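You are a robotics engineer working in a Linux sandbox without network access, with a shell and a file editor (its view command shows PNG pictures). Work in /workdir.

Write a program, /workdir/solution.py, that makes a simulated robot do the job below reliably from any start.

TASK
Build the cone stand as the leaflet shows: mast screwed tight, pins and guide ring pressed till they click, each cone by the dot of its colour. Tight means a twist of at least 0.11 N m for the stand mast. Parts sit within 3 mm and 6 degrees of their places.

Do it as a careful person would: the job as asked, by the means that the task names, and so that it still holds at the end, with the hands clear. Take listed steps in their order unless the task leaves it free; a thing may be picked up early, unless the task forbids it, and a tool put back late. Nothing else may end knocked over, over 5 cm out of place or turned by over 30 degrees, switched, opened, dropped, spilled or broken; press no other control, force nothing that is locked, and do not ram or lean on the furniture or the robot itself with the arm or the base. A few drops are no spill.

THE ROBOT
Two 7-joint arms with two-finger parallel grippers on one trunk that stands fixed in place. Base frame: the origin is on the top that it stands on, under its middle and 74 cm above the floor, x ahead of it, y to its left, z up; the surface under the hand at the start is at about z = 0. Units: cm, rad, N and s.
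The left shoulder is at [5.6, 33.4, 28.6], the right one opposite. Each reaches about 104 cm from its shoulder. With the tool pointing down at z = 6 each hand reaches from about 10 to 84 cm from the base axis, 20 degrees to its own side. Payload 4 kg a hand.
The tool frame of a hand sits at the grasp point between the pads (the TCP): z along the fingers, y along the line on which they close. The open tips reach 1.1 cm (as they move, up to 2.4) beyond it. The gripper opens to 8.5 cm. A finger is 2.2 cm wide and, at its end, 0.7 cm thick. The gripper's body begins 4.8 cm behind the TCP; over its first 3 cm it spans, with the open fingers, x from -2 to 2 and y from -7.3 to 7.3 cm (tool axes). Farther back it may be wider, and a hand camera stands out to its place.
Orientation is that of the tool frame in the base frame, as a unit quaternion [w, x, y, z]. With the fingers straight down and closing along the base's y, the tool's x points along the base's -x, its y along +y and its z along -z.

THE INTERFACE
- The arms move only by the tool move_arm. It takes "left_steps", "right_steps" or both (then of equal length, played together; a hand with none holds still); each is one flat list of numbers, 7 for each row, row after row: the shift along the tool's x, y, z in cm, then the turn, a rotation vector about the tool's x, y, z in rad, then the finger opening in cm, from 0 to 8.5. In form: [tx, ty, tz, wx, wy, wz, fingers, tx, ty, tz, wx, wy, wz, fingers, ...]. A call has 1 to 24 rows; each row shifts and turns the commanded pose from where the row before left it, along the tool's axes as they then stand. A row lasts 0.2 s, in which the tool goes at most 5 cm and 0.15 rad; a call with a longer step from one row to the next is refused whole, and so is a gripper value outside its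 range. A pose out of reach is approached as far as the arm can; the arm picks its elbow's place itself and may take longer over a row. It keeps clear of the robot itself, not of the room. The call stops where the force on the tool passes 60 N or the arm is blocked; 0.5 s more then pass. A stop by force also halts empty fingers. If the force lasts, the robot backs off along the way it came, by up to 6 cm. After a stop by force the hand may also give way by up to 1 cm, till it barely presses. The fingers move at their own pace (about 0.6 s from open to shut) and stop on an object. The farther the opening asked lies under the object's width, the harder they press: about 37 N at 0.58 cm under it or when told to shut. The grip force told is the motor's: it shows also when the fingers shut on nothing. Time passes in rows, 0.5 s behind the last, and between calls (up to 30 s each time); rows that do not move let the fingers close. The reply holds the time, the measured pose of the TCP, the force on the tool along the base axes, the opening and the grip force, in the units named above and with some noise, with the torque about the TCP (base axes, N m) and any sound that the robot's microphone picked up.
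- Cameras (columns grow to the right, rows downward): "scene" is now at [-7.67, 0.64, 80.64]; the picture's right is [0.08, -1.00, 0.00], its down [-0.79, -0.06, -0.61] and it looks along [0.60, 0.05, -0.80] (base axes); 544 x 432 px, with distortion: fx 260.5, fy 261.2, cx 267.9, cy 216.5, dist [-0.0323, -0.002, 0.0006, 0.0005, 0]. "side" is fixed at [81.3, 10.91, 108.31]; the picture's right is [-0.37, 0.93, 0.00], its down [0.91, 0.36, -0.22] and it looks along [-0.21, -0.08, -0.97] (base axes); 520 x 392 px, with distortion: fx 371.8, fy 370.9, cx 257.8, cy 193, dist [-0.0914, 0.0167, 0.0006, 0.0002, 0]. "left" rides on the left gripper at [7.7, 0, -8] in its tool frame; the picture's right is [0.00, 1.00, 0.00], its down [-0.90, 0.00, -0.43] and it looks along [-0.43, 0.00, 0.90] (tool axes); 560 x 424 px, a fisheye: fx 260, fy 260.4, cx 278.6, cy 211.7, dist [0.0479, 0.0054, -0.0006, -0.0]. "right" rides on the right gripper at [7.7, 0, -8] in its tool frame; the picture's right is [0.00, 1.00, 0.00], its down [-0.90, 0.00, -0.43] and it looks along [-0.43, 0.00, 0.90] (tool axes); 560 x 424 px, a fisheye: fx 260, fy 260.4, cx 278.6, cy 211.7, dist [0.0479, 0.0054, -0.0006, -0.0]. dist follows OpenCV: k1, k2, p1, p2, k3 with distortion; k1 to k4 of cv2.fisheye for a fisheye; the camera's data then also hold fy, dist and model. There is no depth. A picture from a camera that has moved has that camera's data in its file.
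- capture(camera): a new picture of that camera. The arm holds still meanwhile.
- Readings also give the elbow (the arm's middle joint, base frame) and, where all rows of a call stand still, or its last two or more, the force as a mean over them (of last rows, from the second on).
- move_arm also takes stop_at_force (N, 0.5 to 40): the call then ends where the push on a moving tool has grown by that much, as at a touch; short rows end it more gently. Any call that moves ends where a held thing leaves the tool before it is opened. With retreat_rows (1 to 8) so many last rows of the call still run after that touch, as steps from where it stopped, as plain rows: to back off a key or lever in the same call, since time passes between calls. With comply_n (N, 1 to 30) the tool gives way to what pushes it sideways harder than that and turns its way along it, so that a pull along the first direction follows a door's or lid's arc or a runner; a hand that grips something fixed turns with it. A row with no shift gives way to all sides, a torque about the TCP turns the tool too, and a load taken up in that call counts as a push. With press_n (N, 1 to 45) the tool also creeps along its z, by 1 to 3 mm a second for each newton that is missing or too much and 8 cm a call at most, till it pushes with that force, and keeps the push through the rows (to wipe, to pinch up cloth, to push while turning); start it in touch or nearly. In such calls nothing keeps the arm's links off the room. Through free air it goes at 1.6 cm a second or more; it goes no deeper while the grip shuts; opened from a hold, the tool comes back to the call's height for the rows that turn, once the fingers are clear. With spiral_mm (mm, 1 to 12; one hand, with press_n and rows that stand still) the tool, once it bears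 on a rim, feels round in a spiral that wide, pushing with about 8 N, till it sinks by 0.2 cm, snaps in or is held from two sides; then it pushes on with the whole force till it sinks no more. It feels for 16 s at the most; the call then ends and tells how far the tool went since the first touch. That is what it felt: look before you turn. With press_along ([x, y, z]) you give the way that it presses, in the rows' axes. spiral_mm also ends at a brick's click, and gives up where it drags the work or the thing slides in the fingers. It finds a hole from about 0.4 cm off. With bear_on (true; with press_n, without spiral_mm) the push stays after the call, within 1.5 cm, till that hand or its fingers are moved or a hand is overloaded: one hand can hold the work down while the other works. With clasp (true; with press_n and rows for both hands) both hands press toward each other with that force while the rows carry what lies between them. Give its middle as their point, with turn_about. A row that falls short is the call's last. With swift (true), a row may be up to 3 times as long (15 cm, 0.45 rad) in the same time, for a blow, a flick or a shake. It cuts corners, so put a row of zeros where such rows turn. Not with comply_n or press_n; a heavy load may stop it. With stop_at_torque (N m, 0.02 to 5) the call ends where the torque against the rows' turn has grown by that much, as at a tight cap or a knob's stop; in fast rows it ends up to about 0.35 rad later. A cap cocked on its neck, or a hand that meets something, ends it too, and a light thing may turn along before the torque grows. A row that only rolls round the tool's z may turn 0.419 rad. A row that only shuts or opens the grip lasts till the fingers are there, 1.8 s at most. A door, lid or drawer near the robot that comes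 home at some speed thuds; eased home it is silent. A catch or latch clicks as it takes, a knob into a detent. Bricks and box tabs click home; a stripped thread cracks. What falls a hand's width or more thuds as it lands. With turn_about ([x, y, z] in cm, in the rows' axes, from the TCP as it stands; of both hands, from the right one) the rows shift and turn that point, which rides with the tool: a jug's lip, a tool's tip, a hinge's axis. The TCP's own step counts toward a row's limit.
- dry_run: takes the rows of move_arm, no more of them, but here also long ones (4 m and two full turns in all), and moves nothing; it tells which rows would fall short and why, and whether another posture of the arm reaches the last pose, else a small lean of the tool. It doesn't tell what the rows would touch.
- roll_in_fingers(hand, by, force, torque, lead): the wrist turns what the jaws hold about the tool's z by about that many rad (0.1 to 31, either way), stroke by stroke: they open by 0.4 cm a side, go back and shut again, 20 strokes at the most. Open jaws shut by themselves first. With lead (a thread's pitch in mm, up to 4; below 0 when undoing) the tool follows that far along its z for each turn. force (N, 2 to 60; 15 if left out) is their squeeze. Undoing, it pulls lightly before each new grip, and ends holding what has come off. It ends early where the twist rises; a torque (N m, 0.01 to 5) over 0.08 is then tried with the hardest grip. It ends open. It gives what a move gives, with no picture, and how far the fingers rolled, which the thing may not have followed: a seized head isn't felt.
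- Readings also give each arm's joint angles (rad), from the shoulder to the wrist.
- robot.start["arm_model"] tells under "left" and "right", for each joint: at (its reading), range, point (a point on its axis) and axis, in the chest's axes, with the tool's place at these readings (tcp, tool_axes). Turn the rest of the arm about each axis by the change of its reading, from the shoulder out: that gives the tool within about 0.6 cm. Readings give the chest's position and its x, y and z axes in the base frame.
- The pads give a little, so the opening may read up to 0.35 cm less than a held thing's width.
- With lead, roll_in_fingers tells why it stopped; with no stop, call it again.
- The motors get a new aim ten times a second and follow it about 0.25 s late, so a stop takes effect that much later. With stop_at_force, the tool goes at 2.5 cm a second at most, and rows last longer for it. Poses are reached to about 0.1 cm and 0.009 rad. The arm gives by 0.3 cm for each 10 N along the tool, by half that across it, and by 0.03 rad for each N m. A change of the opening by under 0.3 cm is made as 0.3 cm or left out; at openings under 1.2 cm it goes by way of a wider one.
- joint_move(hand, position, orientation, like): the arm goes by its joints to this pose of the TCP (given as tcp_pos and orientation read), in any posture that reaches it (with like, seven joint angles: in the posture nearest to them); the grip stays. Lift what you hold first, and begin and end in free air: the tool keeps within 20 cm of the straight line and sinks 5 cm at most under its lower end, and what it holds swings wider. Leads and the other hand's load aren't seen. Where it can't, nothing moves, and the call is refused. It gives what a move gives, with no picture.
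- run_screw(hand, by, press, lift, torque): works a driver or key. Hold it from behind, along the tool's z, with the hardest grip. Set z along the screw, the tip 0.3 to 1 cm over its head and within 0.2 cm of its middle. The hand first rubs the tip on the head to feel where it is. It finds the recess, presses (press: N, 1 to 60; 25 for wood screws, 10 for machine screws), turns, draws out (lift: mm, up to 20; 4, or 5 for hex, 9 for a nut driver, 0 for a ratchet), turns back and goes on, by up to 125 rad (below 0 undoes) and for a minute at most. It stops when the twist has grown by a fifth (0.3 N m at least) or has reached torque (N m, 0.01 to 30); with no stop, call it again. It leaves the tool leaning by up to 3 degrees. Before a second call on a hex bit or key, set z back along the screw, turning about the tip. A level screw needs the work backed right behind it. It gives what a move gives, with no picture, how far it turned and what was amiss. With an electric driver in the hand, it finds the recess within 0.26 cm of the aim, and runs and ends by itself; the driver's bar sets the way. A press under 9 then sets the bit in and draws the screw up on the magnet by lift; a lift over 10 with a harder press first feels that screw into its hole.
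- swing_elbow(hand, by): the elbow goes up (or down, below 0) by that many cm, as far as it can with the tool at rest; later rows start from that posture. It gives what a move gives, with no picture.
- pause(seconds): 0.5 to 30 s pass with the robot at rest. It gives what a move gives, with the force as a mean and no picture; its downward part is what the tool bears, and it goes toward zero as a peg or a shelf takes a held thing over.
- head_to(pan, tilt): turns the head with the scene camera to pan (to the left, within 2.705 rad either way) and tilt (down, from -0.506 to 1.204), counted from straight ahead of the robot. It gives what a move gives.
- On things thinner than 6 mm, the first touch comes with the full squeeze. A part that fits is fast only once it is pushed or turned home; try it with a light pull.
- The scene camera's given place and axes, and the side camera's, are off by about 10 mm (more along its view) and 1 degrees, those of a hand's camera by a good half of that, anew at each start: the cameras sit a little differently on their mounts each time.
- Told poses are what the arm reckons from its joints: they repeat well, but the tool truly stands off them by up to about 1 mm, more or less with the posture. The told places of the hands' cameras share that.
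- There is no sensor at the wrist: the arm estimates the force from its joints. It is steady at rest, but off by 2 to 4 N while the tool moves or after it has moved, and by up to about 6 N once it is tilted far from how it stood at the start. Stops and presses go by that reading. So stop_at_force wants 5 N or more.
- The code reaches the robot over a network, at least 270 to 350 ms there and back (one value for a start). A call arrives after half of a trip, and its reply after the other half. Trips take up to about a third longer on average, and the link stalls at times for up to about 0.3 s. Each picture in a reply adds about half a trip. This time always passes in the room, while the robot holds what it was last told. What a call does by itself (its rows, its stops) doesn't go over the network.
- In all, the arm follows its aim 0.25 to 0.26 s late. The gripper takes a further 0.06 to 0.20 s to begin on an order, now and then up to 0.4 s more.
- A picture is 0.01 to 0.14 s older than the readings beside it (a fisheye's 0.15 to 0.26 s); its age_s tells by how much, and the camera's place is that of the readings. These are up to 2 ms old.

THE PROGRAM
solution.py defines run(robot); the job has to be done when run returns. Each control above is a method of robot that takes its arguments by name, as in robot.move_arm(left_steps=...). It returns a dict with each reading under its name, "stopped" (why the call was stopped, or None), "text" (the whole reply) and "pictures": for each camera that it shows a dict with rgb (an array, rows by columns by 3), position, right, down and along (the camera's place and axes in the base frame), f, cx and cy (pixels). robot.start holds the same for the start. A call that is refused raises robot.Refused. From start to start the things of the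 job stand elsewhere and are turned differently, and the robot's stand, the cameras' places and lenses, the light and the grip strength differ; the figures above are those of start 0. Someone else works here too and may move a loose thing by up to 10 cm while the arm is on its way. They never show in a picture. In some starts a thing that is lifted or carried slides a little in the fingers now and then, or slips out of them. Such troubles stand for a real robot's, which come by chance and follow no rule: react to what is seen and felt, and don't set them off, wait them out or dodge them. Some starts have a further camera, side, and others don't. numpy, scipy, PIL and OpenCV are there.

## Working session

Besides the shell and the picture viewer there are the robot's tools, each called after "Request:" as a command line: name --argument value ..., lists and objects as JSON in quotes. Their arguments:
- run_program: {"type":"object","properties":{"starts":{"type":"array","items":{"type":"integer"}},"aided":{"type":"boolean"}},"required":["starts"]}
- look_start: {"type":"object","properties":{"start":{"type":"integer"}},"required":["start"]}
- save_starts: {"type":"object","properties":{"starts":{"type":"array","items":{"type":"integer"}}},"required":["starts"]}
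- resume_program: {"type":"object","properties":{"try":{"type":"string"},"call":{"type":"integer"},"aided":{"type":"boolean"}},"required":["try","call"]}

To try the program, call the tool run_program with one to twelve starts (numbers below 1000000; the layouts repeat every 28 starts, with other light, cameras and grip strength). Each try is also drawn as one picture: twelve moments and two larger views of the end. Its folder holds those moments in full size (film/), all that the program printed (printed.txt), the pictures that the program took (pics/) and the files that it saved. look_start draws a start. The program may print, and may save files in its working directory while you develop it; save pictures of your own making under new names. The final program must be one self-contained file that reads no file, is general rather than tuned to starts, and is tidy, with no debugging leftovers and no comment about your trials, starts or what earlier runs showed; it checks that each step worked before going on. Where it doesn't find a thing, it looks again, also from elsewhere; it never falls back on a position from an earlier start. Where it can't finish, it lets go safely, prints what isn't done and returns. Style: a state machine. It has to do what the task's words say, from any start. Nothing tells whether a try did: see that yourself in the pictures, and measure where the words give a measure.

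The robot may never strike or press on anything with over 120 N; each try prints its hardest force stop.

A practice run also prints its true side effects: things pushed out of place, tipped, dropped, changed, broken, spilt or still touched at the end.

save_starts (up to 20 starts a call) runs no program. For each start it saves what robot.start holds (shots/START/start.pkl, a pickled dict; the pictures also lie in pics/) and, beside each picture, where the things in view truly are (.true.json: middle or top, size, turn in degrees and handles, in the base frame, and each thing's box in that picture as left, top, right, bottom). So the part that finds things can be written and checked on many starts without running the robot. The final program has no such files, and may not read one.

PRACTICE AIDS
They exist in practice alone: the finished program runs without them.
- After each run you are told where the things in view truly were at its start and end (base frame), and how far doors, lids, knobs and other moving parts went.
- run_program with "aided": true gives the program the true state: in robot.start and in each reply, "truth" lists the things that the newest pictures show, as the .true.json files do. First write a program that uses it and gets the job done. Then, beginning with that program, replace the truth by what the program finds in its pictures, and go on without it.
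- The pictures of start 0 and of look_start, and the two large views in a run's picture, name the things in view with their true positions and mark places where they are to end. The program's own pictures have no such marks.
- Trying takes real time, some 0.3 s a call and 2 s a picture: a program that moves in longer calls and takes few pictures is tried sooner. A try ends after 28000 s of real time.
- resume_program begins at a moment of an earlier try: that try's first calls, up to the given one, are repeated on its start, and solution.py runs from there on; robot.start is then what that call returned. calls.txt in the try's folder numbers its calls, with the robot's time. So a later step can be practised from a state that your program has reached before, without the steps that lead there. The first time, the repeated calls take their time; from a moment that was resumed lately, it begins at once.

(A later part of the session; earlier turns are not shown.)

```bash
cd /workdir; head -c 29000 src/f_job.py
```

```text
# ---------------------------------------------------------------------------- the job

MAST_MIDDLE = 10.2
MAST_TORQUE = 0.22
THREAD_PITCH_MM = 1.25
SETBACKS_PER_PART = 6


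class Slot:
    """Where a part belongs on the base: the heights of its lower end as it enters and once it is home."""

    def __init__(self, step, kind, place, entry, seat):
        self.step, self.kind, self.place, self.entry, self.seat = step, kind, place * [1, 1, 0], entry, seat

    def pose(self, base, height=None):
        return base @ Pose(self.place + (self.seat if height is None else height) * Z)

    def travel(self):
        """From the seat up to where the part hovers before it goes in."""
        return (self.entry + 2.2 - self.seat) * Z


def leaflet_slots(colours):
    return ([Slot(0, MAST, 0 * Z, 3.4, 2.3)]
            + [Slot(1, PIN, hole, BASE_TOP, 0.6) for hole in HOLES]
            + [Slot(2, HOLDER, hole, 9.4, 2.1) for hole in HOLES]
            + [Slot(3, CONES[colour], hole, 9.4, 2.4) for hole, colour in zip(HOLES, colours)]
            + [Slot(4, RING, 0 * Z, 23.5, 22.2)])


class Bench:
    """What is known of the things on the table."""

    def __init__(self, hands):
        self.hands = hands
        self.base = self.leaflet = None
        self.parts = []
        self.unseen = 27.0                  # height of the tallest thing that may not be known yet

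    def other(self, hand):
        return self.hands[self.hands[0] is hand]

    def obstacles(self, hand, without=(), floor=-9.0, other_parked=False, base=True):
        other = self.other(hand)
        body = (other.balls(other.coordinates([other.parking]), gripper_balls(8.5))[0]
                if other_parked else other.body())
        balls = [ROBOT_BALLS, body] + [part.balls for part in self.parts if part not in without]
        blocks = [below(max(floor, self.unseen))]
        if self.leaflet:
            blocks.append(block(self.leaflet.apply(LEAFLET), 1.5))
        if self.base and base:
            blocks.append(block(self.base.apply(np.vstack([BASE_HALF * CORNERS + z * Z for z in (0, BASE_TOP)]))))
        return Obstacles(balls, blocks)

    def travel(self, hand, goal):
        hand.travel(goal, self.obstacles(hand, floor=2.0))

    def park(self, hand):
        if norm(hand.pose.p - hand.parking.p) > 2:
            self.travel(hand, hand.parking)

    def look_at(self, aim, distance, hand=None, twist=None):
        """A hand camera's view of a point, or None if no hand can get there."""
        for hand in [hand] if hand else sorted(self.hands, key=lambda hand: norm(hand.shoulder - aim)):
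            pose = hand.viewpoint(aim, distance, self.obstacles(hand, floor=5.0, other_parked=True), twist)
            if pose:
                if norm((self.other(hand).pose.p - pose.p)[:2]) < 38:
                    self.park(self.other(hand))
                self.travel(hand, pose)
                return hand.look()
        return None

    def beside_leaflet(self, point):
        return self.leaflet is None or np.any(abs(self.leaflet.local(point)[:2]) > [21, 9.65])

    def loose(self):
        return [part for part in self.parts if part.slot is None]

    def others(self, part):
        return [other for other in self.parts if other is not part]

    def move_base(self, base):
        for part in self.parts:
            if part.slot:
                part.pose = base @ self.base.inverse() @ part.pose
        self.base = base

    def track_base(self, view, covers=()):
        """Refits the base in a view; returns whether it was seen there."""
        base, agree = fit_base(view, self.base, self.parts + list(covers))
        if agree >= 2:
            self.move_base(base)
        return agree >= 2

    def spot_base(self, view):
        """The base as this view alone shows it, turned as nearly as can be like the known one."""
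        base, score = find_base(view)
        yaw = self.base.yaw + wrap(base.yaw - self.base.yaw, np.pi / 2)
        return level_pose([*base.p[:2], yaw]) if score > 0.35 else None

    def update(self, views):
        """Drops the loose parts that are no longer in their places, and searches for what is missing."""
        for part in self.loose():
            others = self.others(part)
            if presence(views, part, others)[0] > 1.5:
                again = confirmed(views, part, others)
                self.parts = others + [again] if again else others
        self.parts = find_parts(views, self.parts, self.beside_leaflet)

    def complete(self):
        return len(self.parts) + sum(bool(hand.load) for hand in self.hands) >= sum(KIT.values())


class Plan:
    """How a part is taken, and for the mast also how it is passed to the other hand."""

    def __init__(self, cost, part, hand, grasp, pick, passing=None):
        self.cost, self.part, self.hand, self.grasp, self.pick = cost, part, hand, grasp, pick
        self.passing = passing              # the tool poses of the giver and of the taker


def cheapest(costs, options):
    return (costs.min(), options[costs.argmin()]) if len(options) else (np.inf, None)


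def approach_rise(part, grasp):
    """From the grasp up to where the fingertips are above the part."""
    top = (part.balls[:, 2] + part.balls[:, 3]).max()
    return max(top + 3.4 - (part.pose @ grasp).p[2], 3.5) * Z if part.upright else 6.0 * Z


def placing(bench, hand, slot, grasp):
    """The cost and tool pose of seating a part that is held like this, with the best turn about its axis."""
    kind = slot.kind
    poses = [pose @ grasp for pose in spun(slot.pose(bench.base), seat_spins(kind))]
    balls = np.vstack([gripper_balls(kind.grip_width), gripper_balls(kind.opening)])
    beneath = [part for part in bench.parts if part.slot and np.array_equal(part.slot.place, slot.place)]
    costs = hand.stance(poses, slot.travel(), balls, bench.obstacles(hand, beneath, other_parked=True))
    if kind is MAST:
        costs += abs(hand.twist(hand.coordinates(poses)) - 1.8)
    return cheapest(costs, poses)


def pickings(bench, hand, part, height, lean):
    """Cost, grasp and tool pose of each way in which a hand can take a part at this lean."""
    balls = np.vstack([gripper_balls(part.kind.grip_width), gripper_balls(part.kind.opening)])
    obstacles = bench.obstacles(hand, without=[part], other_parked=True)
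    for grasp, poses in grasps(part, height, lean):
        cost, pose = cheapest(hand.stance(poses, approach_rise(part, grasp), balls, obstacles), poses)
        if np.isfinite(cost):
            yield cost, grasp, pose


def direct_plan(bench, slot, parts):
    """The easiest way to bring one of these parts to the slot in a single grasp."""
    best = None
    for lean in sorted(np.arange(-1.25, 1.3, 0.125), key=abs):
        if best and best.cost < 4 * abs(lean):
            break
        for hand, part in itertools.product(bench.hands, parts):
            for cost, grasp, pick in pickings(bench, hand, part, part.kind.grip_height, lean):
                cost += 4 * abs(lean)
                if not best or cost < best.cost:
                    cost += placing(bench, hand, slot, grasp)[0]
                if cost < (best.cost if best else np.inf):
                    best = Plan(cost, part, hand, grasp, pick)
    return best


def passing_poses(bench, giver, grasp, kind):
    """The cost and both tools' poses for passing a part on, its top leaning toward the taker."""
    taker, best = bench.other(giver), (np.inf, None)
    second = grasp_pose(kind, kind.grip_height, 0.0)
    for x, y, z, veer in itertools.product((52, 44, 58), (6, -4, 14), (19, 25), (0, -0.5, 0.5)):
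        slant = turn((veer + taker.side * np.pi / 2) * Z) @ turn(np.pi / 4 * Y)
        frame = Pose(vec(x, y * giver.side, z) - grasp.p[2] * slant[:, 2], slant)
        gives = [pose @ grasp for pose in spun(frame, [0, np.pi])]
        give = min(gives, key=lambda pose: pose.axis[2])
        cost = giver.stance([give], -7 * give.axis, gripper_balls(kind.opening),
                            bench.obstacles(giver, floor=6.0, other_parked=True))[0]
        if cost < best[0]:
            obstacles = bench.obstacles(taker, floor=6.0, other_parked=True)
            obstacles.groups.append(giver.balls(giver.coordinates([give]), gripper_balls(kind.opening))[0])
            takes = [pose @ second for pose in spun(frame, angles(12))]
            costs = taker.stance(takes, 5 * frame.axis, gripper_balls(kind.opening), obstacles)
            extra, take = cheapest(costs + 0.3 * abs(taker.twist(taker.coordinates(takes)) - 1), takes)
            if cost + extra < best[0]:
                best = (cost + extra, (give, take))
        if best[0] < 1.2:
            break
    return best


def passing_plan(bench, slot, part):
    """One hand takes the lying mast by its middle, the other takes it over by its head."""
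    options = [(cost + 3 * abs(lean - np.pi / 2), giver, grasp, pick)
               for giver in bench.hands
               if np.isfinite(placing(bench, bench.other(giver), slot, grasp_pose(MAST, MAST.grip_height, 0.0))[0])
               for lean in np.pi / 2 + vec(0, -0.2, 0.2, -0.4, 0.4, 0.6)
               for cost, grasp, pick in pickings(bench, giver, part, MAST_MIDDLE, lean)]
    for cost, giver, grasp, pick in sorted(options, key=lambda option: option[0]):
        extra, passing = passing_poses(bench, giver, grasp, MAST)
        if passing:
            return Plan(cost + extra, part, giver, grasp, pick, passing)
    return None


class Job:
    """The state machine. Each state does one step, checks it and returns the next state."""

    def __init__(self, robot):
        self.link = Link(robot)
        self.hands = [Hand(self.link, name) for name in ("left", "right")]
        self.bench = Bench(self.hands)
        self.slots = self.slot = self.plan = self.hand = self.overview = self.focus = None
        self.views = []
        self.setbacks = 0

    def run(self):
        state = self.overlook
        while state:
            try:
                state = state()
            except Setback as setback:
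                print(f"{state.__name__}: {setback}")
                self.setbacks += 1
                state = self.recover if self.setbacks <= SETBACKS_PER_PART else self.give_up

    def open_slots(self):
        filled = [part.slot for part in self.bench.parts]
        return [slot for slot in self.slots if slot not in filled]

    # ---- finding things

    def overlook(self):
        """Moves the arms out of the head camera's way and finds the base and the leaflet."""
        for hand in self.hands:
            hand.shift(max(32 - hand.pose.p[2], 0) * Z)
        for hand in self.hands:
            self.bench.park(hand)
        for pan, tilt in ((0, 1.05), (0.45, 0.9), (-0.45, 0.9)):
            self.link.call("head_to", pan=pan, tilt=tilt)
            view = View(self.link.picture("scene"))
            base, score = find_base(view)
            leaflet, match = find_leaflet(view, base)
            if score > 0.4 and match > 0.4:
                self.overview, self.bench.base, self.bench.leaflet = view, base, leaflet
                self.bench.unseen = 10.5
                return self.calibrate
        raise Setback("the base and the leaflet are not to be seen")

    def calibrate(self):
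        """Finds each hand camera's place on its tool, and the base's pose, from views of the base."""
        bench, self.views = self.bench, []
        rough = bench.base
        for hand in self.hands:
            views, sightings = [], []
            for twist, distance in ((0, 28), (-1.9, 25), (0.2, 24), (1.9, 26)):
                view = bench.look_at(bench.base.p, distance, hand, twist)
                base = view and bench.spot_base(view)
                if base:
                    bench.base = fit_base(view, base, [])[0]
                    views.append(view)
                    sightings.append(base_marks(view, bench.base, [], 0.4))
            if sum(len(marks) >= 4 for marks, _ in sightings) < 3:
                raise Setback(f"the {hand.name} camera does not make out the base")
            hand.mount, bench.base, errors = fit_mount(views, sightings, bench.base)
            if max(errors) > 1.0:
                raise Setback("the views of the base do not agree")
            for view in views:
                view.remount(hand.mount)
            self.views += views
        eye = self.overview.camera.p
        self.overview.camera = self.overview.camera.turned(swing(rough.p - eye, bench.base.p - eye), eye)
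        bench.leaflet = find_leaflet(self.overview, bench.base)[0]
        self.slots = leaflet_slots(dot_colours(self.views, bench.base))
        return self.survey

    def survey(self):
        """Looks over the table, outward from the focus, until every part is accounted for."""
        bench = self.bench
        focus = bench.base.p if self.focus is None else self.focus
        aims = [vec(x, y, 0) for x in (24, 48, 72) for y in (-46, -23, 0, 23, 46)]
        aims = sorted(filter(bench.beside_leaflet, aims), key=lambda aim: norm(aim - focus))
        batches = [[(aim, None) for aim in sorted(aims[i:i + 5], key=bearing)] for i in range(0, len(aims), 5)]
        if self.focus is not None:
            batches.insert(0, [(focus, twist) for twist in (-1.5, 0, 1.5)])
        views, self.views = self.views, []
        for batch in batches:
            views += filter(None, [bench.look_at(aim, 34, twist=twist) for aim, twist in batch])
            bench.update(views)
            if bench.complete():
                break
        bench.unseen = -9.0
        return self.choose

    # ---- fetching a part

    def choose(self):
        """Picks the next slot in the leaflet's order, and a part and a grasp for it."""
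        slots = self.open_slots()
        if not slots:
            return self.finish
        slots = [slot for slot in slots if slot.step == slots[0].step]
        for slot in sorted(slots, key=lambda slot: -norm(slot.pose(self.bench.base).p)):
            parts = [part for part in self.bench.loose() if part.kind is slot.kind]
            if parts:
                self.plan = (passing_plan(self.bench, slot, parts[0]) if slot.kind is MAST
                             else direct_plan(self.bench, slot, parts))
                if self.plan:
                    self.slot, self.hand, self.focus = slot, self.plan.hand, self.plan.part.centre
                    return self.approach
        raise Setback(f"no {slots[0].kind.name} is found within reach")

    def approach(self):
        """Goes above the part and makes sure that it and its neighbours are where they were seen."""
        bench, hand, plan = self.bench, self.hand, self.plan
        bench.park(bench.other(hand))
        hand.asked = plan.part.kind.opening
        bench.travel(hand, plan.pick.shifted(approach_rise(plan.part, plan.grasp)))
        view, others = hand.look(), bench.others(plan.part)
        part, share = fit_resting([view], plan.part, others, 0.3)
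        if share < 0.1 or presence([view], part, others)[1] < 0.3:
            bench.parts = others
            raise Setback(f"the {part.kind.name} is not where it was")
        plan.pick = part.pose @ plan.part.pose.inverse() @ plan.pick
        plan.part.pose = part.pose
        return self.grasp

    def grasp(self):
        hand, plan = self.hand, self.plan
        kind, rise = plan.part.kind, approach_rise(plan.part, plan.grasp)
        hand.glide(plan.pick.shifted(rise))
        if hand.glide(plan.pick.shifted(0.15 * Z), 0.5, stop_at_force=9):
            raise Setback(f"the fingers met something on their way to the {kind.name}")
        hand.settle(plan.pick)
        height = MAST_MIDDLE if plan.passing else kind.grip_height
        if not hand.closes_on(kind.width(height)):
            raise Setback(f"the fingers closed to {hand.opening} cm, not on the {kind.name}")
        self.bench.parts.remove(plan.part)
        held = hand.pose.inverse() @ plan.part.pose
        hand.load = Part(kind, held.shifted(-held.at(height)[1] * Y))
        hand.shift(rise, 1.2)
        return self.hand_over if plan.passing else self.carry

    def check_load(self, hand, views, slack=1.0):
        """Refits the held part's pose in the fingers."""
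        kind, tool = hand.load.kind, next(view.tool for view in views if view.hand is hand)
        spread = vec(0.1, 0.02, 0.1, 0.006, 0.02, 0.03 if kind is RING else 1e-3) * slack
        part, share = fit_part(views, kind, tool @ hand.load.pose, self.bench.parts, spread, tool.R)
        if share < 0.0:
            raise Setback(f"the {kind.name} is not in the fingers as it was taken")
        hand.load.pose = tool.inverse() @ part.pose

    def hand_over(self):
        bench, giver, taker = self.bench, self.hand, self.bench.other(self.hand)
        give, take = self.plan.passing
        bench.travel(giver, give)
        taker.asked = MAST.opening
        bench.travel(taker, take.shifted(-5.5 * take.axis))
        self.check_load(giver, [giver.look(), taker.look()], 2)
        mast = giver.carried.pose
        take = take.turned(swing(-take.axis, mast.axis), take.p)
        take = Pose(mast.at(grasp_pose(MAST, MAST.grip_height, 0.0).p[2]), take.R)
        taker.glide(take.shifted(-5.5 * take.axis))
        if taker.glide(take, 0.5, stop_at_force=9):
            raise Setback("the fingers met the mast's head")
        taker.settle(take)
        if not taker.closes_on(MAST.grip_width):
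            raise Setback("the second hand missed the mast")
        taker.load, giver.load = Part(MAST, taker.pose.inverse() @ giver.carried.pose), None
        self.hand = taker
        giver.grip(MAST.opening)
        giver.shift(-6 * giver.pose.axis)
        self.check_load(taker, [giver.look(), taker.look()], 2)
        return self.carry

    # ---- building it in

    def carry(self):
        bench, hand = self.bench, self.hand
        bench.park(bench.other(hand))
        cost, pose = placing(bench, hand, self.slot, hand.load.pose.inverse())
        if np.isinf(cost):
            raise Setback(f"the {self.slot.kind.name} can't be brought to its place in this grasp")
        bench.travel(hand, pose.shifted(self.slot.travel()))
        return self.steady if self.slot.kind is MAST else self.align

    def steady(self):
        """The free hand pins the base down with its fingertips, so that it doesn't turn with the mast."""
        bench, helper = self.bench, self.bench.other(self.hand)
        poses = []
        for angle, veer, roll in itertools.product(angles(4), (0, -0.6, 0.6), (-np.pi / 2, np.pi / 2, 0)):
            R = bench.base.R @ turn((angle + veer) * Z) @ turn(0.55 * Y) @ turn(roll * Z) @ DOWN
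            tip = bench.base.apply(7.3 * heading(angle) + BASE_TOP * Z)
            poses.append(Pose(tip + 0.6 * Z - tip_reach(0) * R[:, 2], R))
        obstacles = bench.obstacles(helper, base=False)
        obstacles.groups.append(vec(*[(*(bench.base.p + z * Z), 10.0) for z in (27, 32, 37)]))
        cost, pose = cheapest(helper.stance(poses, 4 * Z, gripper_balls(0), obstacles), poses)
        if np.isinf(cost):
            raise Setback("the free hand can't reach the base")
        helper.asked = 0
        bench.travel(helper, pose.shifted(3.5 * Z))
        if not helper.shift(-4.5 * Z, 0.3, stop_at_force=6):
            raise Setback("the free hand does not meet the base")
        helper.press(12, 8, bear_on=True)
        return self.align

    def tool_for(self, height):
        """The tool pose nearest to the present one that holds the part over its slot at this height."""
        hand, goal = self.hand, self.slot.pose(self.bench.base, height)
        part = hand.carried.pose
        part = Pose(goal.p, turn(swing(part.axis, goal.axis)) @ part.R)
        if self.slot.kind is RING:
            part = part.turned(wrap(goal.yaw - part.yaw, np.pi / 2) * goal.axis, part.p)
        return part @ hand.load.pose.inverse()

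    def align(self):
        """Measures the part and the base in one picture and brings the part right over its slot."""
        hand, slot = self.hand, self.slot
        view = hand.look()
        self.check_load(hand, [view])
        if not self.bench.track_base(view, [hand.carried]):
            raise Setback("the base is not where it was")
        hand.glide(self.tool_for(slot.entry + 1.5))
        hand.settle(self.tool_for(slot.entry + 0.4), hand.load.pose.p)
        return self.insert

    def height(self):
        return self.bench.base.local(self.hand.carried.pose.p)[2]

    def lower(self):
        """Lowers the part until it bears on something."""
        for force in (6, 8, 10):
            before = self.height()
            self.hand.shift((self.slot.seat - 0.4 - before) * self.bench.base.axis, 0.3, stop_at_force=force)
            if self.height() < self.slot.seat + 0.9 or self.height() > before - 0.7:
                break

    def insert(self):
        hand, slot = self.hand, self.slot
        self.lower()
        if self.height() > slot.entry - 0.3:
            hand.press(12)
            self.lower()
        if self.height() > slot.entry - 0.3:
            hand.press(10, spiral_mm=3)
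            self.lower()
        if self.height() > slot.seat + 1.0:
            raise Setback(f"the {slot.kind.name} does not go in")
        return {MAST: self.screw, PIN: self.click, RING: self.click}.get(slot.kind, self.release)

    def click(self):
        for force in (16, 24, 31, 38, 45):
            if self.hand.press(force):
                return self.release
        raise Setback(f"the {self.slot.kind.name} does not click")

    def screw(self):
        """Starts the thread without letting go, then rolls the mast down until it is tight."""
        hand = self.hand
        start = hand.pose
        rows = int((hand.twist(hand.here[None])[0] + 1.8) / 0.25)
        hand.follow([start @ Pose(R=turn(0.25 * (i + 1) * Z)) for i in range(rows)], press_n=8)
        hand.load, rolled = None, 0.25 * rows
        for _ in range(8):
            reply = self.link.call("roll_in_fingers", hand=hand.name, by=8, lead=THREAD_PITCH_MM, torque=MAST_TORQUE)
            rolled += reply["fingers rolled"]
            if "torque" in str(reply["stopped"]):
                hand.asked = hand.opening
                return self.release
        raise Setback("the mast does not get tight")

    def release(self):
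        bench, hand, slot = self.bench, self.hand, self.slot
        part = Part(slot.kind, slot.pose(bench.base))
        hand.load = None
        hand.grip(slot.kind.opening)
        top = slot.pose(bench.base).at(slot.kind.length)[2]
        hand.shift((top + 3.6 - hand.pose.p[2]) * Z, 1.5)
        if slot.kind is MAST:
            bench.other(hand).shift(4 * Z)
        part.slot = slot
        bench.parts.append(part)
        return self.verify

    def verify(self):
        bench, slot = self.bench, self.slot
        view, part = self.hand.look(), bench.parts[-1]
        bench.track_base(view)
        fitted, share = fit_part([view], slot.kind, part.pose, bench.others(part), [0.04, 0.04, 0.3, 0.01, 0.01, 0.02])
        miss = slot.pose(bench.base).local(fitted.pose.p)
        print(f"{slot.kind.name}: {norm(miss):.2f} cm from its place")
        if norm(miss) > 0.8:
            bench.parts.remove(part)
            self.focus = part.centre
            raise Setback(f"the {slot.kind.name} is not home")
        self.setbacks = 0
        return self.choose

    # ---- ending, and what follows a setback

    def recover(self):
        if self.slots is None:
            return self.calibrate if self.overview else self.overlook
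        for hand in self.hands:
            if hand.load and not hand.holding:
                hand.load, self.focus = None, hand.pose.p * [1, 1, 0]
        if self.hand and self.hand.load:
            self.hand.shift(max(self.slot.entry + 2.2 - self.height(), 1) * Z)
            return self.carry
        for hand in self.hands:
            if hand.pose.p[2] < 25:
                hand.grip(np.clip(hand.opening + 1.5, 3, 8.5))
                hand.shift(5 * Z)
        return self.survey

    def give_up(self):
        print("Not done:", ", ".join(slot.kind.name for slot in self.open_slots()) if self.slots else "everything")
        return None

    def finish(self):
        for hand in self.hands:
            self.bench.park(hand)
        print("The cone stand is built.")
        return None


def run(robot):
    Job(robot).run()
```

View /workdir/start0/pics/000_scene.png

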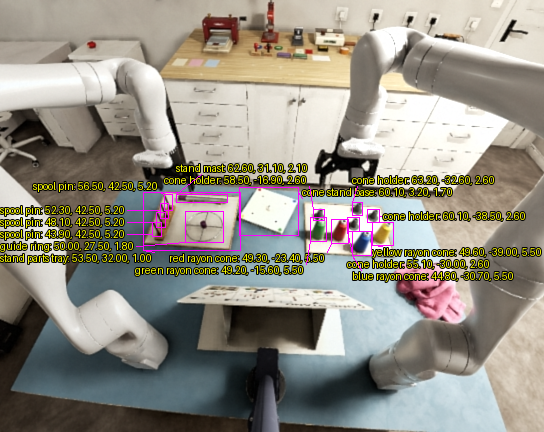

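```bash
cd /workdir; ls runs; ls runs/012_start4 | head -30; cat runs/012_start4/printed.txt | cut -c1-220 | head -150; cat note.txt; nproc; free -g; df -h /workdir
```

```text
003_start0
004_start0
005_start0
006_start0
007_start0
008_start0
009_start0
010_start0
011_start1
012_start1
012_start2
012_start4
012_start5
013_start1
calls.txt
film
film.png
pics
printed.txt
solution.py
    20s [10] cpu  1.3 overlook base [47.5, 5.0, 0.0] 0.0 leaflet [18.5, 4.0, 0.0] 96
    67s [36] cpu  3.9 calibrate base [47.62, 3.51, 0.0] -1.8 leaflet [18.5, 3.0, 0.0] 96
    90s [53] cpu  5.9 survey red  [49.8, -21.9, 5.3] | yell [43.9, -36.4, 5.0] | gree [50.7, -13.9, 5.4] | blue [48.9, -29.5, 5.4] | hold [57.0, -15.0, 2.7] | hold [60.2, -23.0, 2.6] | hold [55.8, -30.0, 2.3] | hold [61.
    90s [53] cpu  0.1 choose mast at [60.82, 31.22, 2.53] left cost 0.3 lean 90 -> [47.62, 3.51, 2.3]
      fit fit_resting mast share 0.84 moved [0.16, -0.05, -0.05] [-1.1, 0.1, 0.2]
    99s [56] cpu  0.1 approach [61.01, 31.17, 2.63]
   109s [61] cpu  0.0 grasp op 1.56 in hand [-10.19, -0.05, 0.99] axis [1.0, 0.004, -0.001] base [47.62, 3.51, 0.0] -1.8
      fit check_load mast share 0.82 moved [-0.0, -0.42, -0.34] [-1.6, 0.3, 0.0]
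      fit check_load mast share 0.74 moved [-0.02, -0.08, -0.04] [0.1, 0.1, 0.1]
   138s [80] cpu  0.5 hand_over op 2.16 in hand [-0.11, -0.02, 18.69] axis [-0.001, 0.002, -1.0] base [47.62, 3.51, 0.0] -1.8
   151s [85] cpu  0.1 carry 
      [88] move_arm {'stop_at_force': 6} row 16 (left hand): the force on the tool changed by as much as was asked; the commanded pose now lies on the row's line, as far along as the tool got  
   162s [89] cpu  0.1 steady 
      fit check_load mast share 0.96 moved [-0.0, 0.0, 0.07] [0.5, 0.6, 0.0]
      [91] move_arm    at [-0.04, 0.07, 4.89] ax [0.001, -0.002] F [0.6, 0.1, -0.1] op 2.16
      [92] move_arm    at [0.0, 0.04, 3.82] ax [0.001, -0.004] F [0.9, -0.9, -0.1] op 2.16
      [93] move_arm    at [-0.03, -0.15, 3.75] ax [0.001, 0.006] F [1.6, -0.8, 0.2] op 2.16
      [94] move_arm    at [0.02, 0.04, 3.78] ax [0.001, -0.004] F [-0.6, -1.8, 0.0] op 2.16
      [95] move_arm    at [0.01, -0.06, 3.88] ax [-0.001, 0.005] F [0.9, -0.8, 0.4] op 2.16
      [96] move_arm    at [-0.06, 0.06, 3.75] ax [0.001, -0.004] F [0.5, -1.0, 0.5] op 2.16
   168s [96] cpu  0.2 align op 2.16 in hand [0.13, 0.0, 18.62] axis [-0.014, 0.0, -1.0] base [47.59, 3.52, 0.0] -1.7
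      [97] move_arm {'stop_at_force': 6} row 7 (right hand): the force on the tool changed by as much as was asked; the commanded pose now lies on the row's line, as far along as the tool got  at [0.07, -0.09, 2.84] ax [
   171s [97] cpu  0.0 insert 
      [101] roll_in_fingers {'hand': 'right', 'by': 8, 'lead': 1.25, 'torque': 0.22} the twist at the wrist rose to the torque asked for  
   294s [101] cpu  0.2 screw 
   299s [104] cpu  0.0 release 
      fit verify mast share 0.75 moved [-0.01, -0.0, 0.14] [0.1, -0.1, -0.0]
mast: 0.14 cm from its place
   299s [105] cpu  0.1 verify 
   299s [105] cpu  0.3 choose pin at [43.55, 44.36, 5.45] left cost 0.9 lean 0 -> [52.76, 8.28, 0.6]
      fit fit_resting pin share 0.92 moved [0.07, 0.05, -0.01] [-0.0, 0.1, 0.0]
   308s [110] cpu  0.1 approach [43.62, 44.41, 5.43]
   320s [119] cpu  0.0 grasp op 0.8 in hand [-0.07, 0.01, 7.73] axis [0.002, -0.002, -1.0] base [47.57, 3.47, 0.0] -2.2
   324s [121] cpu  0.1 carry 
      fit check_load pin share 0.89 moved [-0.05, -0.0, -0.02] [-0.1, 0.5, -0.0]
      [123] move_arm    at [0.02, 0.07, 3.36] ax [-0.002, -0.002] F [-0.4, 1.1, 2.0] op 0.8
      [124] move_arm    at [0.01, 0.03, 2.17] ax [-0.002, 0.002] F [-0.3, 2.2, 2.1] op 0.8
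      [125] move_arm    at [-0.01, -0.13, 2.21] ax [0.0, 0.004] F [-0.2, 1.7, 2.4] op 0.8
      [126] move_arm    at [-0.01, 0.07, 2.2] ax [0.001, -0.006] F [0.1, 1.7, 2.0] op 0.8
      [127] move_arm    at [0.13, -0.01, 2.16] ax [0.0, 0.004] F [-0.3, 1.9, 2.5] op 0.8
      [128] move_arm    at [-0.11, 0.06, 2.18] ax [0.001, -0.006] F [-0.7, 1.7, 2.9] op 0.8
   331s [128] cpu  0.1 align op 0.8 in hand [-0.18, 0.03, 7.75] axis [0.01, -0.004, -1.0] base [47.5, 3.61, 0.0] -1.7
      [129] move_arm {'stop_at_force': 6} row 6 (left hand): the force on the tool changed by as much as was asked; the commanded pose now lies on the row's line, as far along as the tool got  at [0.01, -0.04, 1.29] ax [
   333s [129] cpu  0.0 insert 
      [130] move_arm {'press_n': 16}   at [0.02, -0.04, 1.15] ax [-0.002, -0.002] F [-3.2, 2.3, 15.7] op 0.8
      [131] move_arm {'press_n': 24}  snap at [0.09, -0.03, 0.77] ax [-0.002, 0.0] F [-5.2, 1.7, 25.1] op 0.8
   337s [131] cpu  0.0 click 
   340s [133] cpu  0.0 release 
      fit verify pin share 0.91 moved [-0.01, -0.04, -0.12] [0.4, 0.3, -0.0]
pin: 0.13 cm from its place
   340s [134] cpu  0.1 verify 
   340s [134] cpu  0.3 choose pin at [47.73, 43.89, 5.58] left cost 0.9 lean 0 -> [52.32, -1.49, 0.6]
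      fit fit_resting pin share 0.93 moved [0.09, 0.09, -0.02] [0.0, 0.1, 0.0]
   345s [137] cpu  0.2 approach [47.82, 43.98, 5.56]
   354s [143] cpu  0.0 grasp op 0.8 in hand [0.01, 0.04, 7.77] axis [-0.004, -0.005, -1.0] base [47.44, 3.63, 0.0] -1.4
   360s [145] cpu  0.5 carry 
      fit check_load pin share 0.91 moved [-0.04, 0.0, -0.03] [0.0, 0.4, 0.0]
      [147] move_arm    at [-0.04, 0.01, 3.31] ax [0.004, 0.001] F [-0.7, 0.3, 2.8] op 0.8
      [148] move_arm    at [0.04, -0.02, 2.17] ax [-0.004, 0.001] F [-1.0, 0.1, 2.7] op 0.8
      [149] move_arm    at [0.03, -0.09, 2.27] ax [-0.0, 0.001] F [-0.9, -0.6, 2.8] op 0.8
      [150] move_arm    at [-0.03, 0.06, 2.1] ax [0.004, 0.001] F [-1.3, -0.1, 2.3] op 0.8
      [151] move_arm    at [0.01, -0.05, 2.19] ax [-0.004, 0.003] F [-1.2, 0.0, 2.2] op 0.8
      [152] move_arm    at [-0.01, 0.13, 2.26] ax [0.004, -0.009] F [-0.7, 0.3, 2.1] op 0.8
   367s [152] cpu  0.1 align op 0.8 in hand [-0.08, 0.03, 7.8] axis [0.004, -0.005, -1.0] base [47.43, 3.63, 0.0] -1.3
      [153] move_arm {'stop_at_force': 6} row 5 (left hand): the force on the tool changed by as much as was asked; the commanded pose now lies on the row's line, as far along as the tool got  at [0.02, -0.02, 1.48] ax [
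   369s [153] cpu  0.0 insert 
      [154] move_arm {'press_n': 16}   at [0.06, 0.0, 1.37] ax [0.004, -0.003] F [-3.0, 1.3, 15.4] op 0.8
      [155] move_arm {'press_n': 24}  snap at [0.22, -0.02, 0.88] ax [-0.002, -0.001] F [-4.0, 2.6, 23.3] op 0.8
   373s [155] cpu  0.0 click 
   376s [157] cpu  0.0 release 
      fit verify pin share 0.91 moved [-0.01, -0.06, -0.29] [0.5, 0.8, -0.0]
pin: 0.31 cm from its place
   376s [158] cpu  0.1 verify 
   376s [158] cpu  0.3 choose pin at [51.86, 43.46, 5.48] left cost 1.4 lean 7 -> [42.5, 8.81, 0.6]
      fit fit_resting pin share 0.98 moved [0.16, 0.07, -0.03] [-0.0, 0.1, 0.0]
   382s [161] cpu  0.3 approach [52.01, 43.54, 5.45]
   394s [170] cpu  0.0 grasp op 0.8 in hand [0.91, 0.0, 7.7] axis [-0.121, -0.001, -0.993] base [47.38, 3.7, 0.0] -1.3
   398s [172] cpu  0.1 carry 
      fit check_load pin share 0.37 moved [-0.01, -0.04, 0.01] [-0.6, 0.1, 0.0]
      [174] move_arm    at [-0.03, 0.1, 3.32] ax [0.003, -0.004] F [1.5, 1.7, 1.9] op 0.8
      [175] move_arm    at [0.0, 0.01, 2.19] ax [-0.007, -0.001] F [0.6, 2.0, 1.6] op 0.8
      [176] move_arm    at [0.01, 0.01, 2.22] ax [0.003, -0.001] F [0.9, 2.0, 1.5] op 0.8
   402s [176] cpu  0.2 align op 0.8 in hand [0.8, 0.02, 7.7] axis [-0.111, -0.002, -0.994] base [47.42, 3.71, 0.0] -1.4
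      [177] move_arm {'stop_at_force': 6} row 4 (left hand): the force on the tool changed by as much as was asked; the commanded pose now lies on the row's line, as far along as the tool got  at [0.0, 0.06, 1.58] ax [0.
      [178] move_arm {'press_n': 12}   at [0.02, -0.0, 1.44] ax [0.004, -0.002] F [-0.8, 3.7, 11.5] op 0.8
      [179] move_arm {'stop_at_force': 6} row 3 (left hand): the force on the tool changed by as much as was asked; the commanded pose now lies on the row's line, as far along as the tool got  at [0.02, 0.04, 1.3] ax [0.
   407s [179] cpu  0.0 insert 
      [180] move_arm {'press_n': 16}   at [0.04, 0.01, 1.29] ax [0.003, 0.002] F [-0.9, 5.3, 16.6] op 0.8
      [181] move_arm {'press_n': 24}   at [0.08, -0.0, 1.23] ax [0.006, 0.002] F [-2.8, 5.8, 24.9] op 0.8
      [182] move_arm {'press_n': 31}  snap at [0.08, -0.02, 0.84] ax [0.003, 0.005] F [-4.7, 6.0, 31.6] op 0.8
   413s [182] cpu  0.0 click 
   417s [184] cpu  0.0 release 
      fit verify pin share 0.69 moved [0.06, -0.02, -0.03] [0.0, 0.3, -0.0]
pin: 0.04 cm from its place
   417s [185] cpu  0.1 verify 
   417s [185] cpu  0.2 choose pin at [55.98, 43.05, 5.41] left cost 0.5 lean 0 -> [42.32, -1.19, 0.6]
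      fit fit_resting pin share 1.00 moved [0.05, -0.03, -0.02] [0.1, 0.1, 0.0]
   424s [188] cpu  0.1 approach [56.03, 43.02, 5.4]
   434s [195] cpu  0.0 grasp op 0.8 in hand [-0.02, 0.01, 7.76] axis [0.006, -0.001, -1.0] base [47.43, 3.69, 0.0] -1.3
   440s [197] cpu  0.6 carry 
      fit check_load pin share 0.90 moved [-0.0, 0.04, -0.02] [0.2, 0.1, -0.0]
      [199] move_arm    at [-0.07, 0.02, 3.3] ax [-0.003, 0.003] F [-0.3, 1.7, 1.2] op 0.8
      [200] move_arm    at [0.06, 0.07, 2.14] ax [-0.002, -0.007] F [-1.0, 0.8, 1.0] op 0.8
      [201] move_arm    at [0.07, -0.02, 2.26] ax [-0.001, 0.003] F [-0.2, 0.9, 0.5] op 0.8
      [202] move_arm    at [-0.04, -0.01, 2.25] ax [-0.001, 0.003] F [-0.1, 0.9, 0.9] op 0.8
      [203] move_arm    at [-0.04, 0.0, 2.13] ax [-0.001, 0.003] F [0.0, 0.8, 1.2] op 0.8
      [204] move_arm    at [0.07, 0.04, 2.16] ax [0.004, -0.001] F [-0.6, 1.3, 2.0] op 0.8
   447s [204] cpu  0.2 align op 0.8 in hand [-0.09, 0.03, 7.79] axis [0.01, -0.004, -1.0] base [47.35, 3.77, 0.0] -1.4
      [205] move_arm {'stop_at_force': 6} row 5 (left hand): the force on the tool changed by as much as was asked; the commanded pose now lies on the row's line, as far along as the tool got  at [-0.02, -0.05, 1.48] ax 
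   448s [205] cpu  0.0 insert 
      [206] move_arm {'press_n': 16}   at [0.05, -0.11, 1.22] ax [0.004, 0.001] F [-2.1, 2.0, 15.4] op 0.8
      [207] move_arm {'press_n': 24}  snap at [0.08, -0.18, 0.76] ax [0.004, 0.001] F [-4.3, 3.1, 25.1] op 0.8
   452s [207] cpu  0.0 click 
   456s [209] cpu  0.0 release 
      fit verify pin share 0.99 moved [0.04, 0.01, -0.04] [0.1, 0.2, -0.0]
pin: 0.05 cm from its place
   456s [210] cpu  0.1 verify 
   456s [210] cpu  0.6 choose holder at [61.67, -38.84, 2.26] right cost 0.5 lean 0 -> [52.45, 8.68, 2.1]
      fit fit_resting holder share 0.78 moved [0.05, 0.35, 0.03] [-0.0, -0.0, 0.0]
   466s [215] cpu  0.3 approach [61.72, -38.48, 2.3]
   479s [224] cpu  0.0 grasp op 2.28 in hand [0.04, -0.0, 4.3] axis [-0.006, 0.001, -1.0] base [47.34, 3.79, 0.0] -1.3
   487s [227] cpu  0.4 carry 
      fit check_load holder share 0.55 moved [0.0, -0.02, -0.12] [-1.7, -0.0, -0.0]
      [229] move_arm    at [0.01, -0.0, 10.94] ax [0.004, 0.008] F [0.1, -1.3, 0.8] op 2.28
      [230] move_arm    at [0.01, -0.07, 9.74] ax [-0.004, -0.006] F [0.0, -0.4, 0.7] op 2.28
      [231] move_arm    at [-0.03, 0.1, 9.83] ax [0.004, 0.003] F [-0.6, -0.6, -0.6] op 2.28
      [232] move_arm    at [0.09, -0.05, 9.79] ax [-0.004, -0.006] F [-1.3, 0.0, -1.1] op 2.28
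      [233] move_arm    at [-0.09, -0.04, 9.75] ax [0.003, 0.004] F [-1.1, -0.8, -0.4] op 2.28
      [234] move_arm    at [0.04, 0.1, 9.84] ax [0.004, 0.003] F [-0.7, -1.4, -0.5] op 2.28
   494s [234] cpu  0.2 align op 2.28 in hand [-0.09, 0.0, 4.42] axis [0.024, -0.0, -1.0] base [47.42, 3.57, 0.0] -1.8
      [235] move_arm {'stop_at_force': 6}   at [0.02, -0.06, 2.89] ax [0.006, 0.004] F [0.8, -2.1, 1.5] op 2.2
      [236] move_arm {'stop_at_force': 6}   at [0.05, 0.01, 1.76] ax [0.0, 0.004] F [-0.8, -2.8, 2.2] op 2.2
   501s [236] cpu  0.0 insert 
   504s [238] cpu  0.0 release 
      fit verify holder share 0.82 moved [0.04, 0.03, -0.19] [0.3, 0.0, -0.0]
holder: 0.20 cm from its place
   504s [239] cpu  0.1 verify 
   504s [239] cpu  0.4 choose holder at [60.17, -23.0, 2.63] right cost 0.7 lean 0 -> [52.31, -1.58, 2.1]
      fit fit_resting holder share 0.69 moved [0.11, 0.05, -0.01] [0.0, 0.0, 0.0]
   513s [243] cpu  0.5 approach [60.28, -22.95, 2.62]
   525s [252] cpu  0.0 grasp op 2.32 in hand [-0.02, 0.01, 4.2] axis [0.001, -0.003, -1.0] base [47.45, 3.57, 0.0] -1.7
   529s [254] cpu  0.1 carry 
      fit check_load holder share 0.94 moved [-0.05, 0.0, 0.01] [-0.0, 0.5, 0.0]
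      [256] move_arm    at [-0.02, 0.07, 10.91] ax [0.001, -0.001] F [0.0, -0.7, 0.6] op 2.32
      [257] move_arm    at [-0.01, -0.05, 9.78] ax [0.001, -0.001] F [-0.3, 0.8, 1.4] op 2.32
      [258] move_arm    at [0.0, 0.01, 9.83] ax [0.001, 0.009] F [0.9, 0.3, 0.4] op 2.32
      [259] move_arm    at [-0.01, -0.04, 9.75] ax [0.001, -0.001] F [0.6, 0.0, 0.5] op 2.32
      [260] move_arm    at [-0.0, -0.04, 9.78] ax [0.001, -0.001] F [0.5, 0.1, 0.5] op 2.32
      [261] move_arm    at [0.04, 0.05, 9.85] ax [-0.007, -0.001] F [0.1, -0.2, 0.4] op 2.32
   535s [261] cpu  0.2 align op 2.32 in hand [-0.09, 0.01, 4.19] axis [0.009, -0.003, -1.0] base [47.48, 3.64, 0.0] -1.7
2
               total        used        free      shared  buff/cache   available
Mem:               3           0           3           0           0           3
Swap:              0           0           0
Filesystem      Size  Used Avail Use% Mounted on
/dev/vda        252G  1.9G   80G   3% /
```

```bash
cd /workdir; ls runs/012_start4/pics/*.png | xargs -n1 basename | tr '\n' ' '; cat mont.py crop.py; cat mock.py | head -120
```

```text
000_left.png 000_right.png 000_scene.png 000_side.png 012_scene.png 016_left.png 019_left.png 024_left.png 027_left.png 034_right.png 038_right.png 042_right.png 046_right.png 049_right.png 056_left.png 060_left.png 063_left.png 067_left.png 071_left.png 085_left.png 086_right.png 099_left.png 100_right.png 112_right.png 132_right.png 137_left.png 150_left.png 163_left.png 166_left.png 176_left.png 189_left.png 192_left.png 205_left.png 218_left.png 221_left.png 232_left.png 245_left.png 250_right.png 264_right.png 276_right.png 280_right.png 292_right.png 304_right.png 307_right.png 316_right.png 327_right.png 330_right.png 343_right.png 350_right.png 354_right.png 365_right.png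 377_right.png 380_right.png 388_right.png 399_right.png 402_right.png 413_right.png 424_right.png 428_right.png 437_right.png 441_right.png 446_right.png 450_right.png 454_right.png 458_right.png 462_right.png import sys,cv2,numpy as np
# mont.py out cols scale files...
out,cols,sc=sys.argv[1],int(sys.argv[2]),float(sys.argv[3])
ims=[cv2.resize(cv2.imread(f),None,fx=sc,fy=sc,interpolation=cv2.INTER_CUBIC if sc>1 else cv2.INTER_AREA) for f in sys.argv[4:]]
H=max(i.shape[0] for i in ims);W=max(i.shape[1] for i in ims)
ims=[cv2.copyMakeBorder(i,0,H-i.shape[0],0,W-i.shape[1],0) for i in ims]
while len(ims)%cols: ims.append(np.zeros_like(ims[0]))
cv2.imwrite(out,np.vstack([np.hstack(ims[i:i+cols]) for i in range(0,len(ims),cols)]))
import sys,cv2,numpy as np,glob
# crop.py out cols scale x0 y0 x1 y1 run:n ...
out,cols,sc,x0,y0,x1,y1=sys.argv[1],int(sys.argv[2]),float(sys.argv[3]),*map(int,sys.argv[4:8])
ims=[]
for a in sys.argv[8:]:
    r,n=a.split(':'); f=glob.glob(f'runs/{r}/pics/{int(n):03d}_*.png')[0]
    im=cv2.resize(cv2.imread(f)[y0:y1,x0:x1],None,fx=sc,fy=sc,interpolation=cv2.INTER_CUBIC)
    cv2.putText(im,a[-12:],(3,14),0,0.5,(0,0,255),1); ims.append(im)
while len(ims)%cols: ims.append(np.zeros_like(ims[0]))
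cv2.imwrite(out,np.vstack([np.hstack(ims[i:i+cols]) for i in range(0,len(ims),cols)]))
"""kinematic mock with vision replaced by the truth: tests planning on the layouts"""
import sys, dev as S, numpy as np, tu
from dev import *
class Refused(Exception): pass
class Mock:
    offline=True; Refused=Refused
    def __init__(s,d):
        s.start=d; s.state=dict(d); s.pose={h:Pose(d[h+'_tcp_pos'],tu.qR(d[h+'_orientation'])) for h in('left','right')}; s.t=0; s.job=None
        s.tw={h:-Arm(h).side*d[h+'_joint angles'][6] for h in s.pose}; s.rows=0; s.calls=0
    def read(s,**extra):
        r=dict(s.state); r.update(stopped=None,text='',time_s=s.t)
        for h,p in s.pose.items():
            a=Arm(h); r[h+'_tcp_pos']=p.p.copy(); r[h+'_orientation']=np.roll(Rotation.from_matrix(p.R).as_quat(),1)
            r[h+'_joint angles']=[0]*6+[-a.side*s.tw[h]]; r[h+'_elbow']=a.elbow(p.at(-WRIST)[None],0.4)[0]
        r.update(extra); return r
    def move_arm(s,**kw):
        s.calls+=1
        for h in s.pose:
            for row in np.reshape(kw.get(h+'_steps',[]),(-1,7)):
                assert norm(row[:3])<=5 and (norm(row[3:6])<=0.15 or (norm(row[3:5])<1e-3 and abs(row[5])<.41)),row
                s.pose[h]=s.pose[h]@Pose(row[:3],turn(row[3:6])); s.t+=0.2; s.rows+=1
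                a=Arm(h); s.tw[h]=a.twist(a.coordinates([s.pose[h]],s.tw[h]))[0]
                j=s.job; hand=[x for x in j.hands if x.name==h][0]
                s.state[h+'_opening']=row[6] if row[6]>0 else (0 if j.hand is not hand and hand.load is None and j.hand.load and j.hand is not j.plan.hand else 1.6 if j.slot.kind is MAST and j.plan.hand is hand else j.slot.kind.grip_width)
        s.t+=0.8
        stop='as was asked' if kw.get('stop_at_force')==6 else None
        return s.read(stopped=stop,heard='snap' if kw.get('press_n',0)>20 else None)
    def dry_run(s,**kw): return {'text':'ok'}
    def head_to(s,**kw): return s.read()
    def roll_in_fingers(s,**kw): return s.read(**{'fingers rolled':20,'stopped':'torque'})
    def capture(s,camera): return {'pictures':{camera:s.start['pictures'][camera]}}
def go(n,verbose):
    d,V,th=tu.start(n); T=[t for t in th if 'base' in t['name']][0]
    base=level_pose([*T['centre'][:2],np.radians(T['yaw'])])
    names={k.name:k for k in KIT}
    parts=[Part(names[p.kind.name],Pose(p.pose.p,p.pose.R)) for p in tu.truth_parts(th)]
    v=V['scene']; b,_=tu.find_base(v); v.camera=v.camera.turned(swing(b.p-v.camera.p,base.p-v.camera.p),v.camera.p); leaf=tu.find_leaflet(v,b)[0]; leaf=Pose(leaf.p,leaf.R)
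    S.find_base=lambda v:(base,1); S.find_leaflet=lambda v,b:(leaf,1); S.fit_base=lambda v,b,p,slack=0:(base,8)
    S.base_marks=lambda *a:(HOLES,None); S.fit_mount=lambda v,s,b:(CAMERA_MOUNT,b,[0]); S.dot_colours=lambda v,b:('blue','red','yellow','green')
    S.fit_part=lambda views,kind,pose,*a,**k:(Part(kind,pose),1); S.presence=lambda *a:(2,1)
    def update(self,views):
        if not self.parts: self.parts=parts
    Bench.update=update
    def look(self):
        class Vw: 
            hand=self; tool=self.pose
            def remount(s,m): pass
        return Vw()
    Hand.look=look
    m=Mock(d); job=Job(m); m.job=job
    t=time.time(); log=[]
    ch=Job.choose
    def choose(self):
        r=ch(self)
        if r==self.approach: log.append(f"{self.plan.part.kind.name[:2]}{self.hand.name[0].upper()}{np.degrees(np.pi-self.plan.grasp.tilt):.0f}:{self.plan.cost:.1f}")
        return r
    Job.choose=choose; choose.__name__='choose'
    import io,contextlib
    buf=io.StringIO()
    with contextlib.redirect_stdout(sys.stderr if __import__("os").environ.get("V") else buf): job.run()
    Job.choose=ch
    print(n,len(parts),f'cpu {time.time()-t:.0f} t {m.t:.0f} calls {m.calls}',' '.join(log))
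    for l in buf.getvalue().split('\n'):
        if l and 'from its place' not in l and 'built' not in l: print('    ',l)
_tr=Hand.travel
def tr(self,goal,obs):
    t=time.time()
    try: return _tr(self,goal,obs)
    finally:
        if time.time()-t>4:
            ends=np.array([self.here,self.coordinates([goal])[0]])
            sys.stderr.write(f'slow {time.time()-t:.1f} {self.name} {self.load and self.load.kind.name} {ends.round(2).tolist()} {obs.gaps(self.balls(ends,self.tool_balls())).round(1)} {self.strain(ends).round(2)}\n')
Hand.travel=tr
for n in (map(int,sys.argv[1:]) if sys.argv[1:] else range(28)): go(n,False)
```

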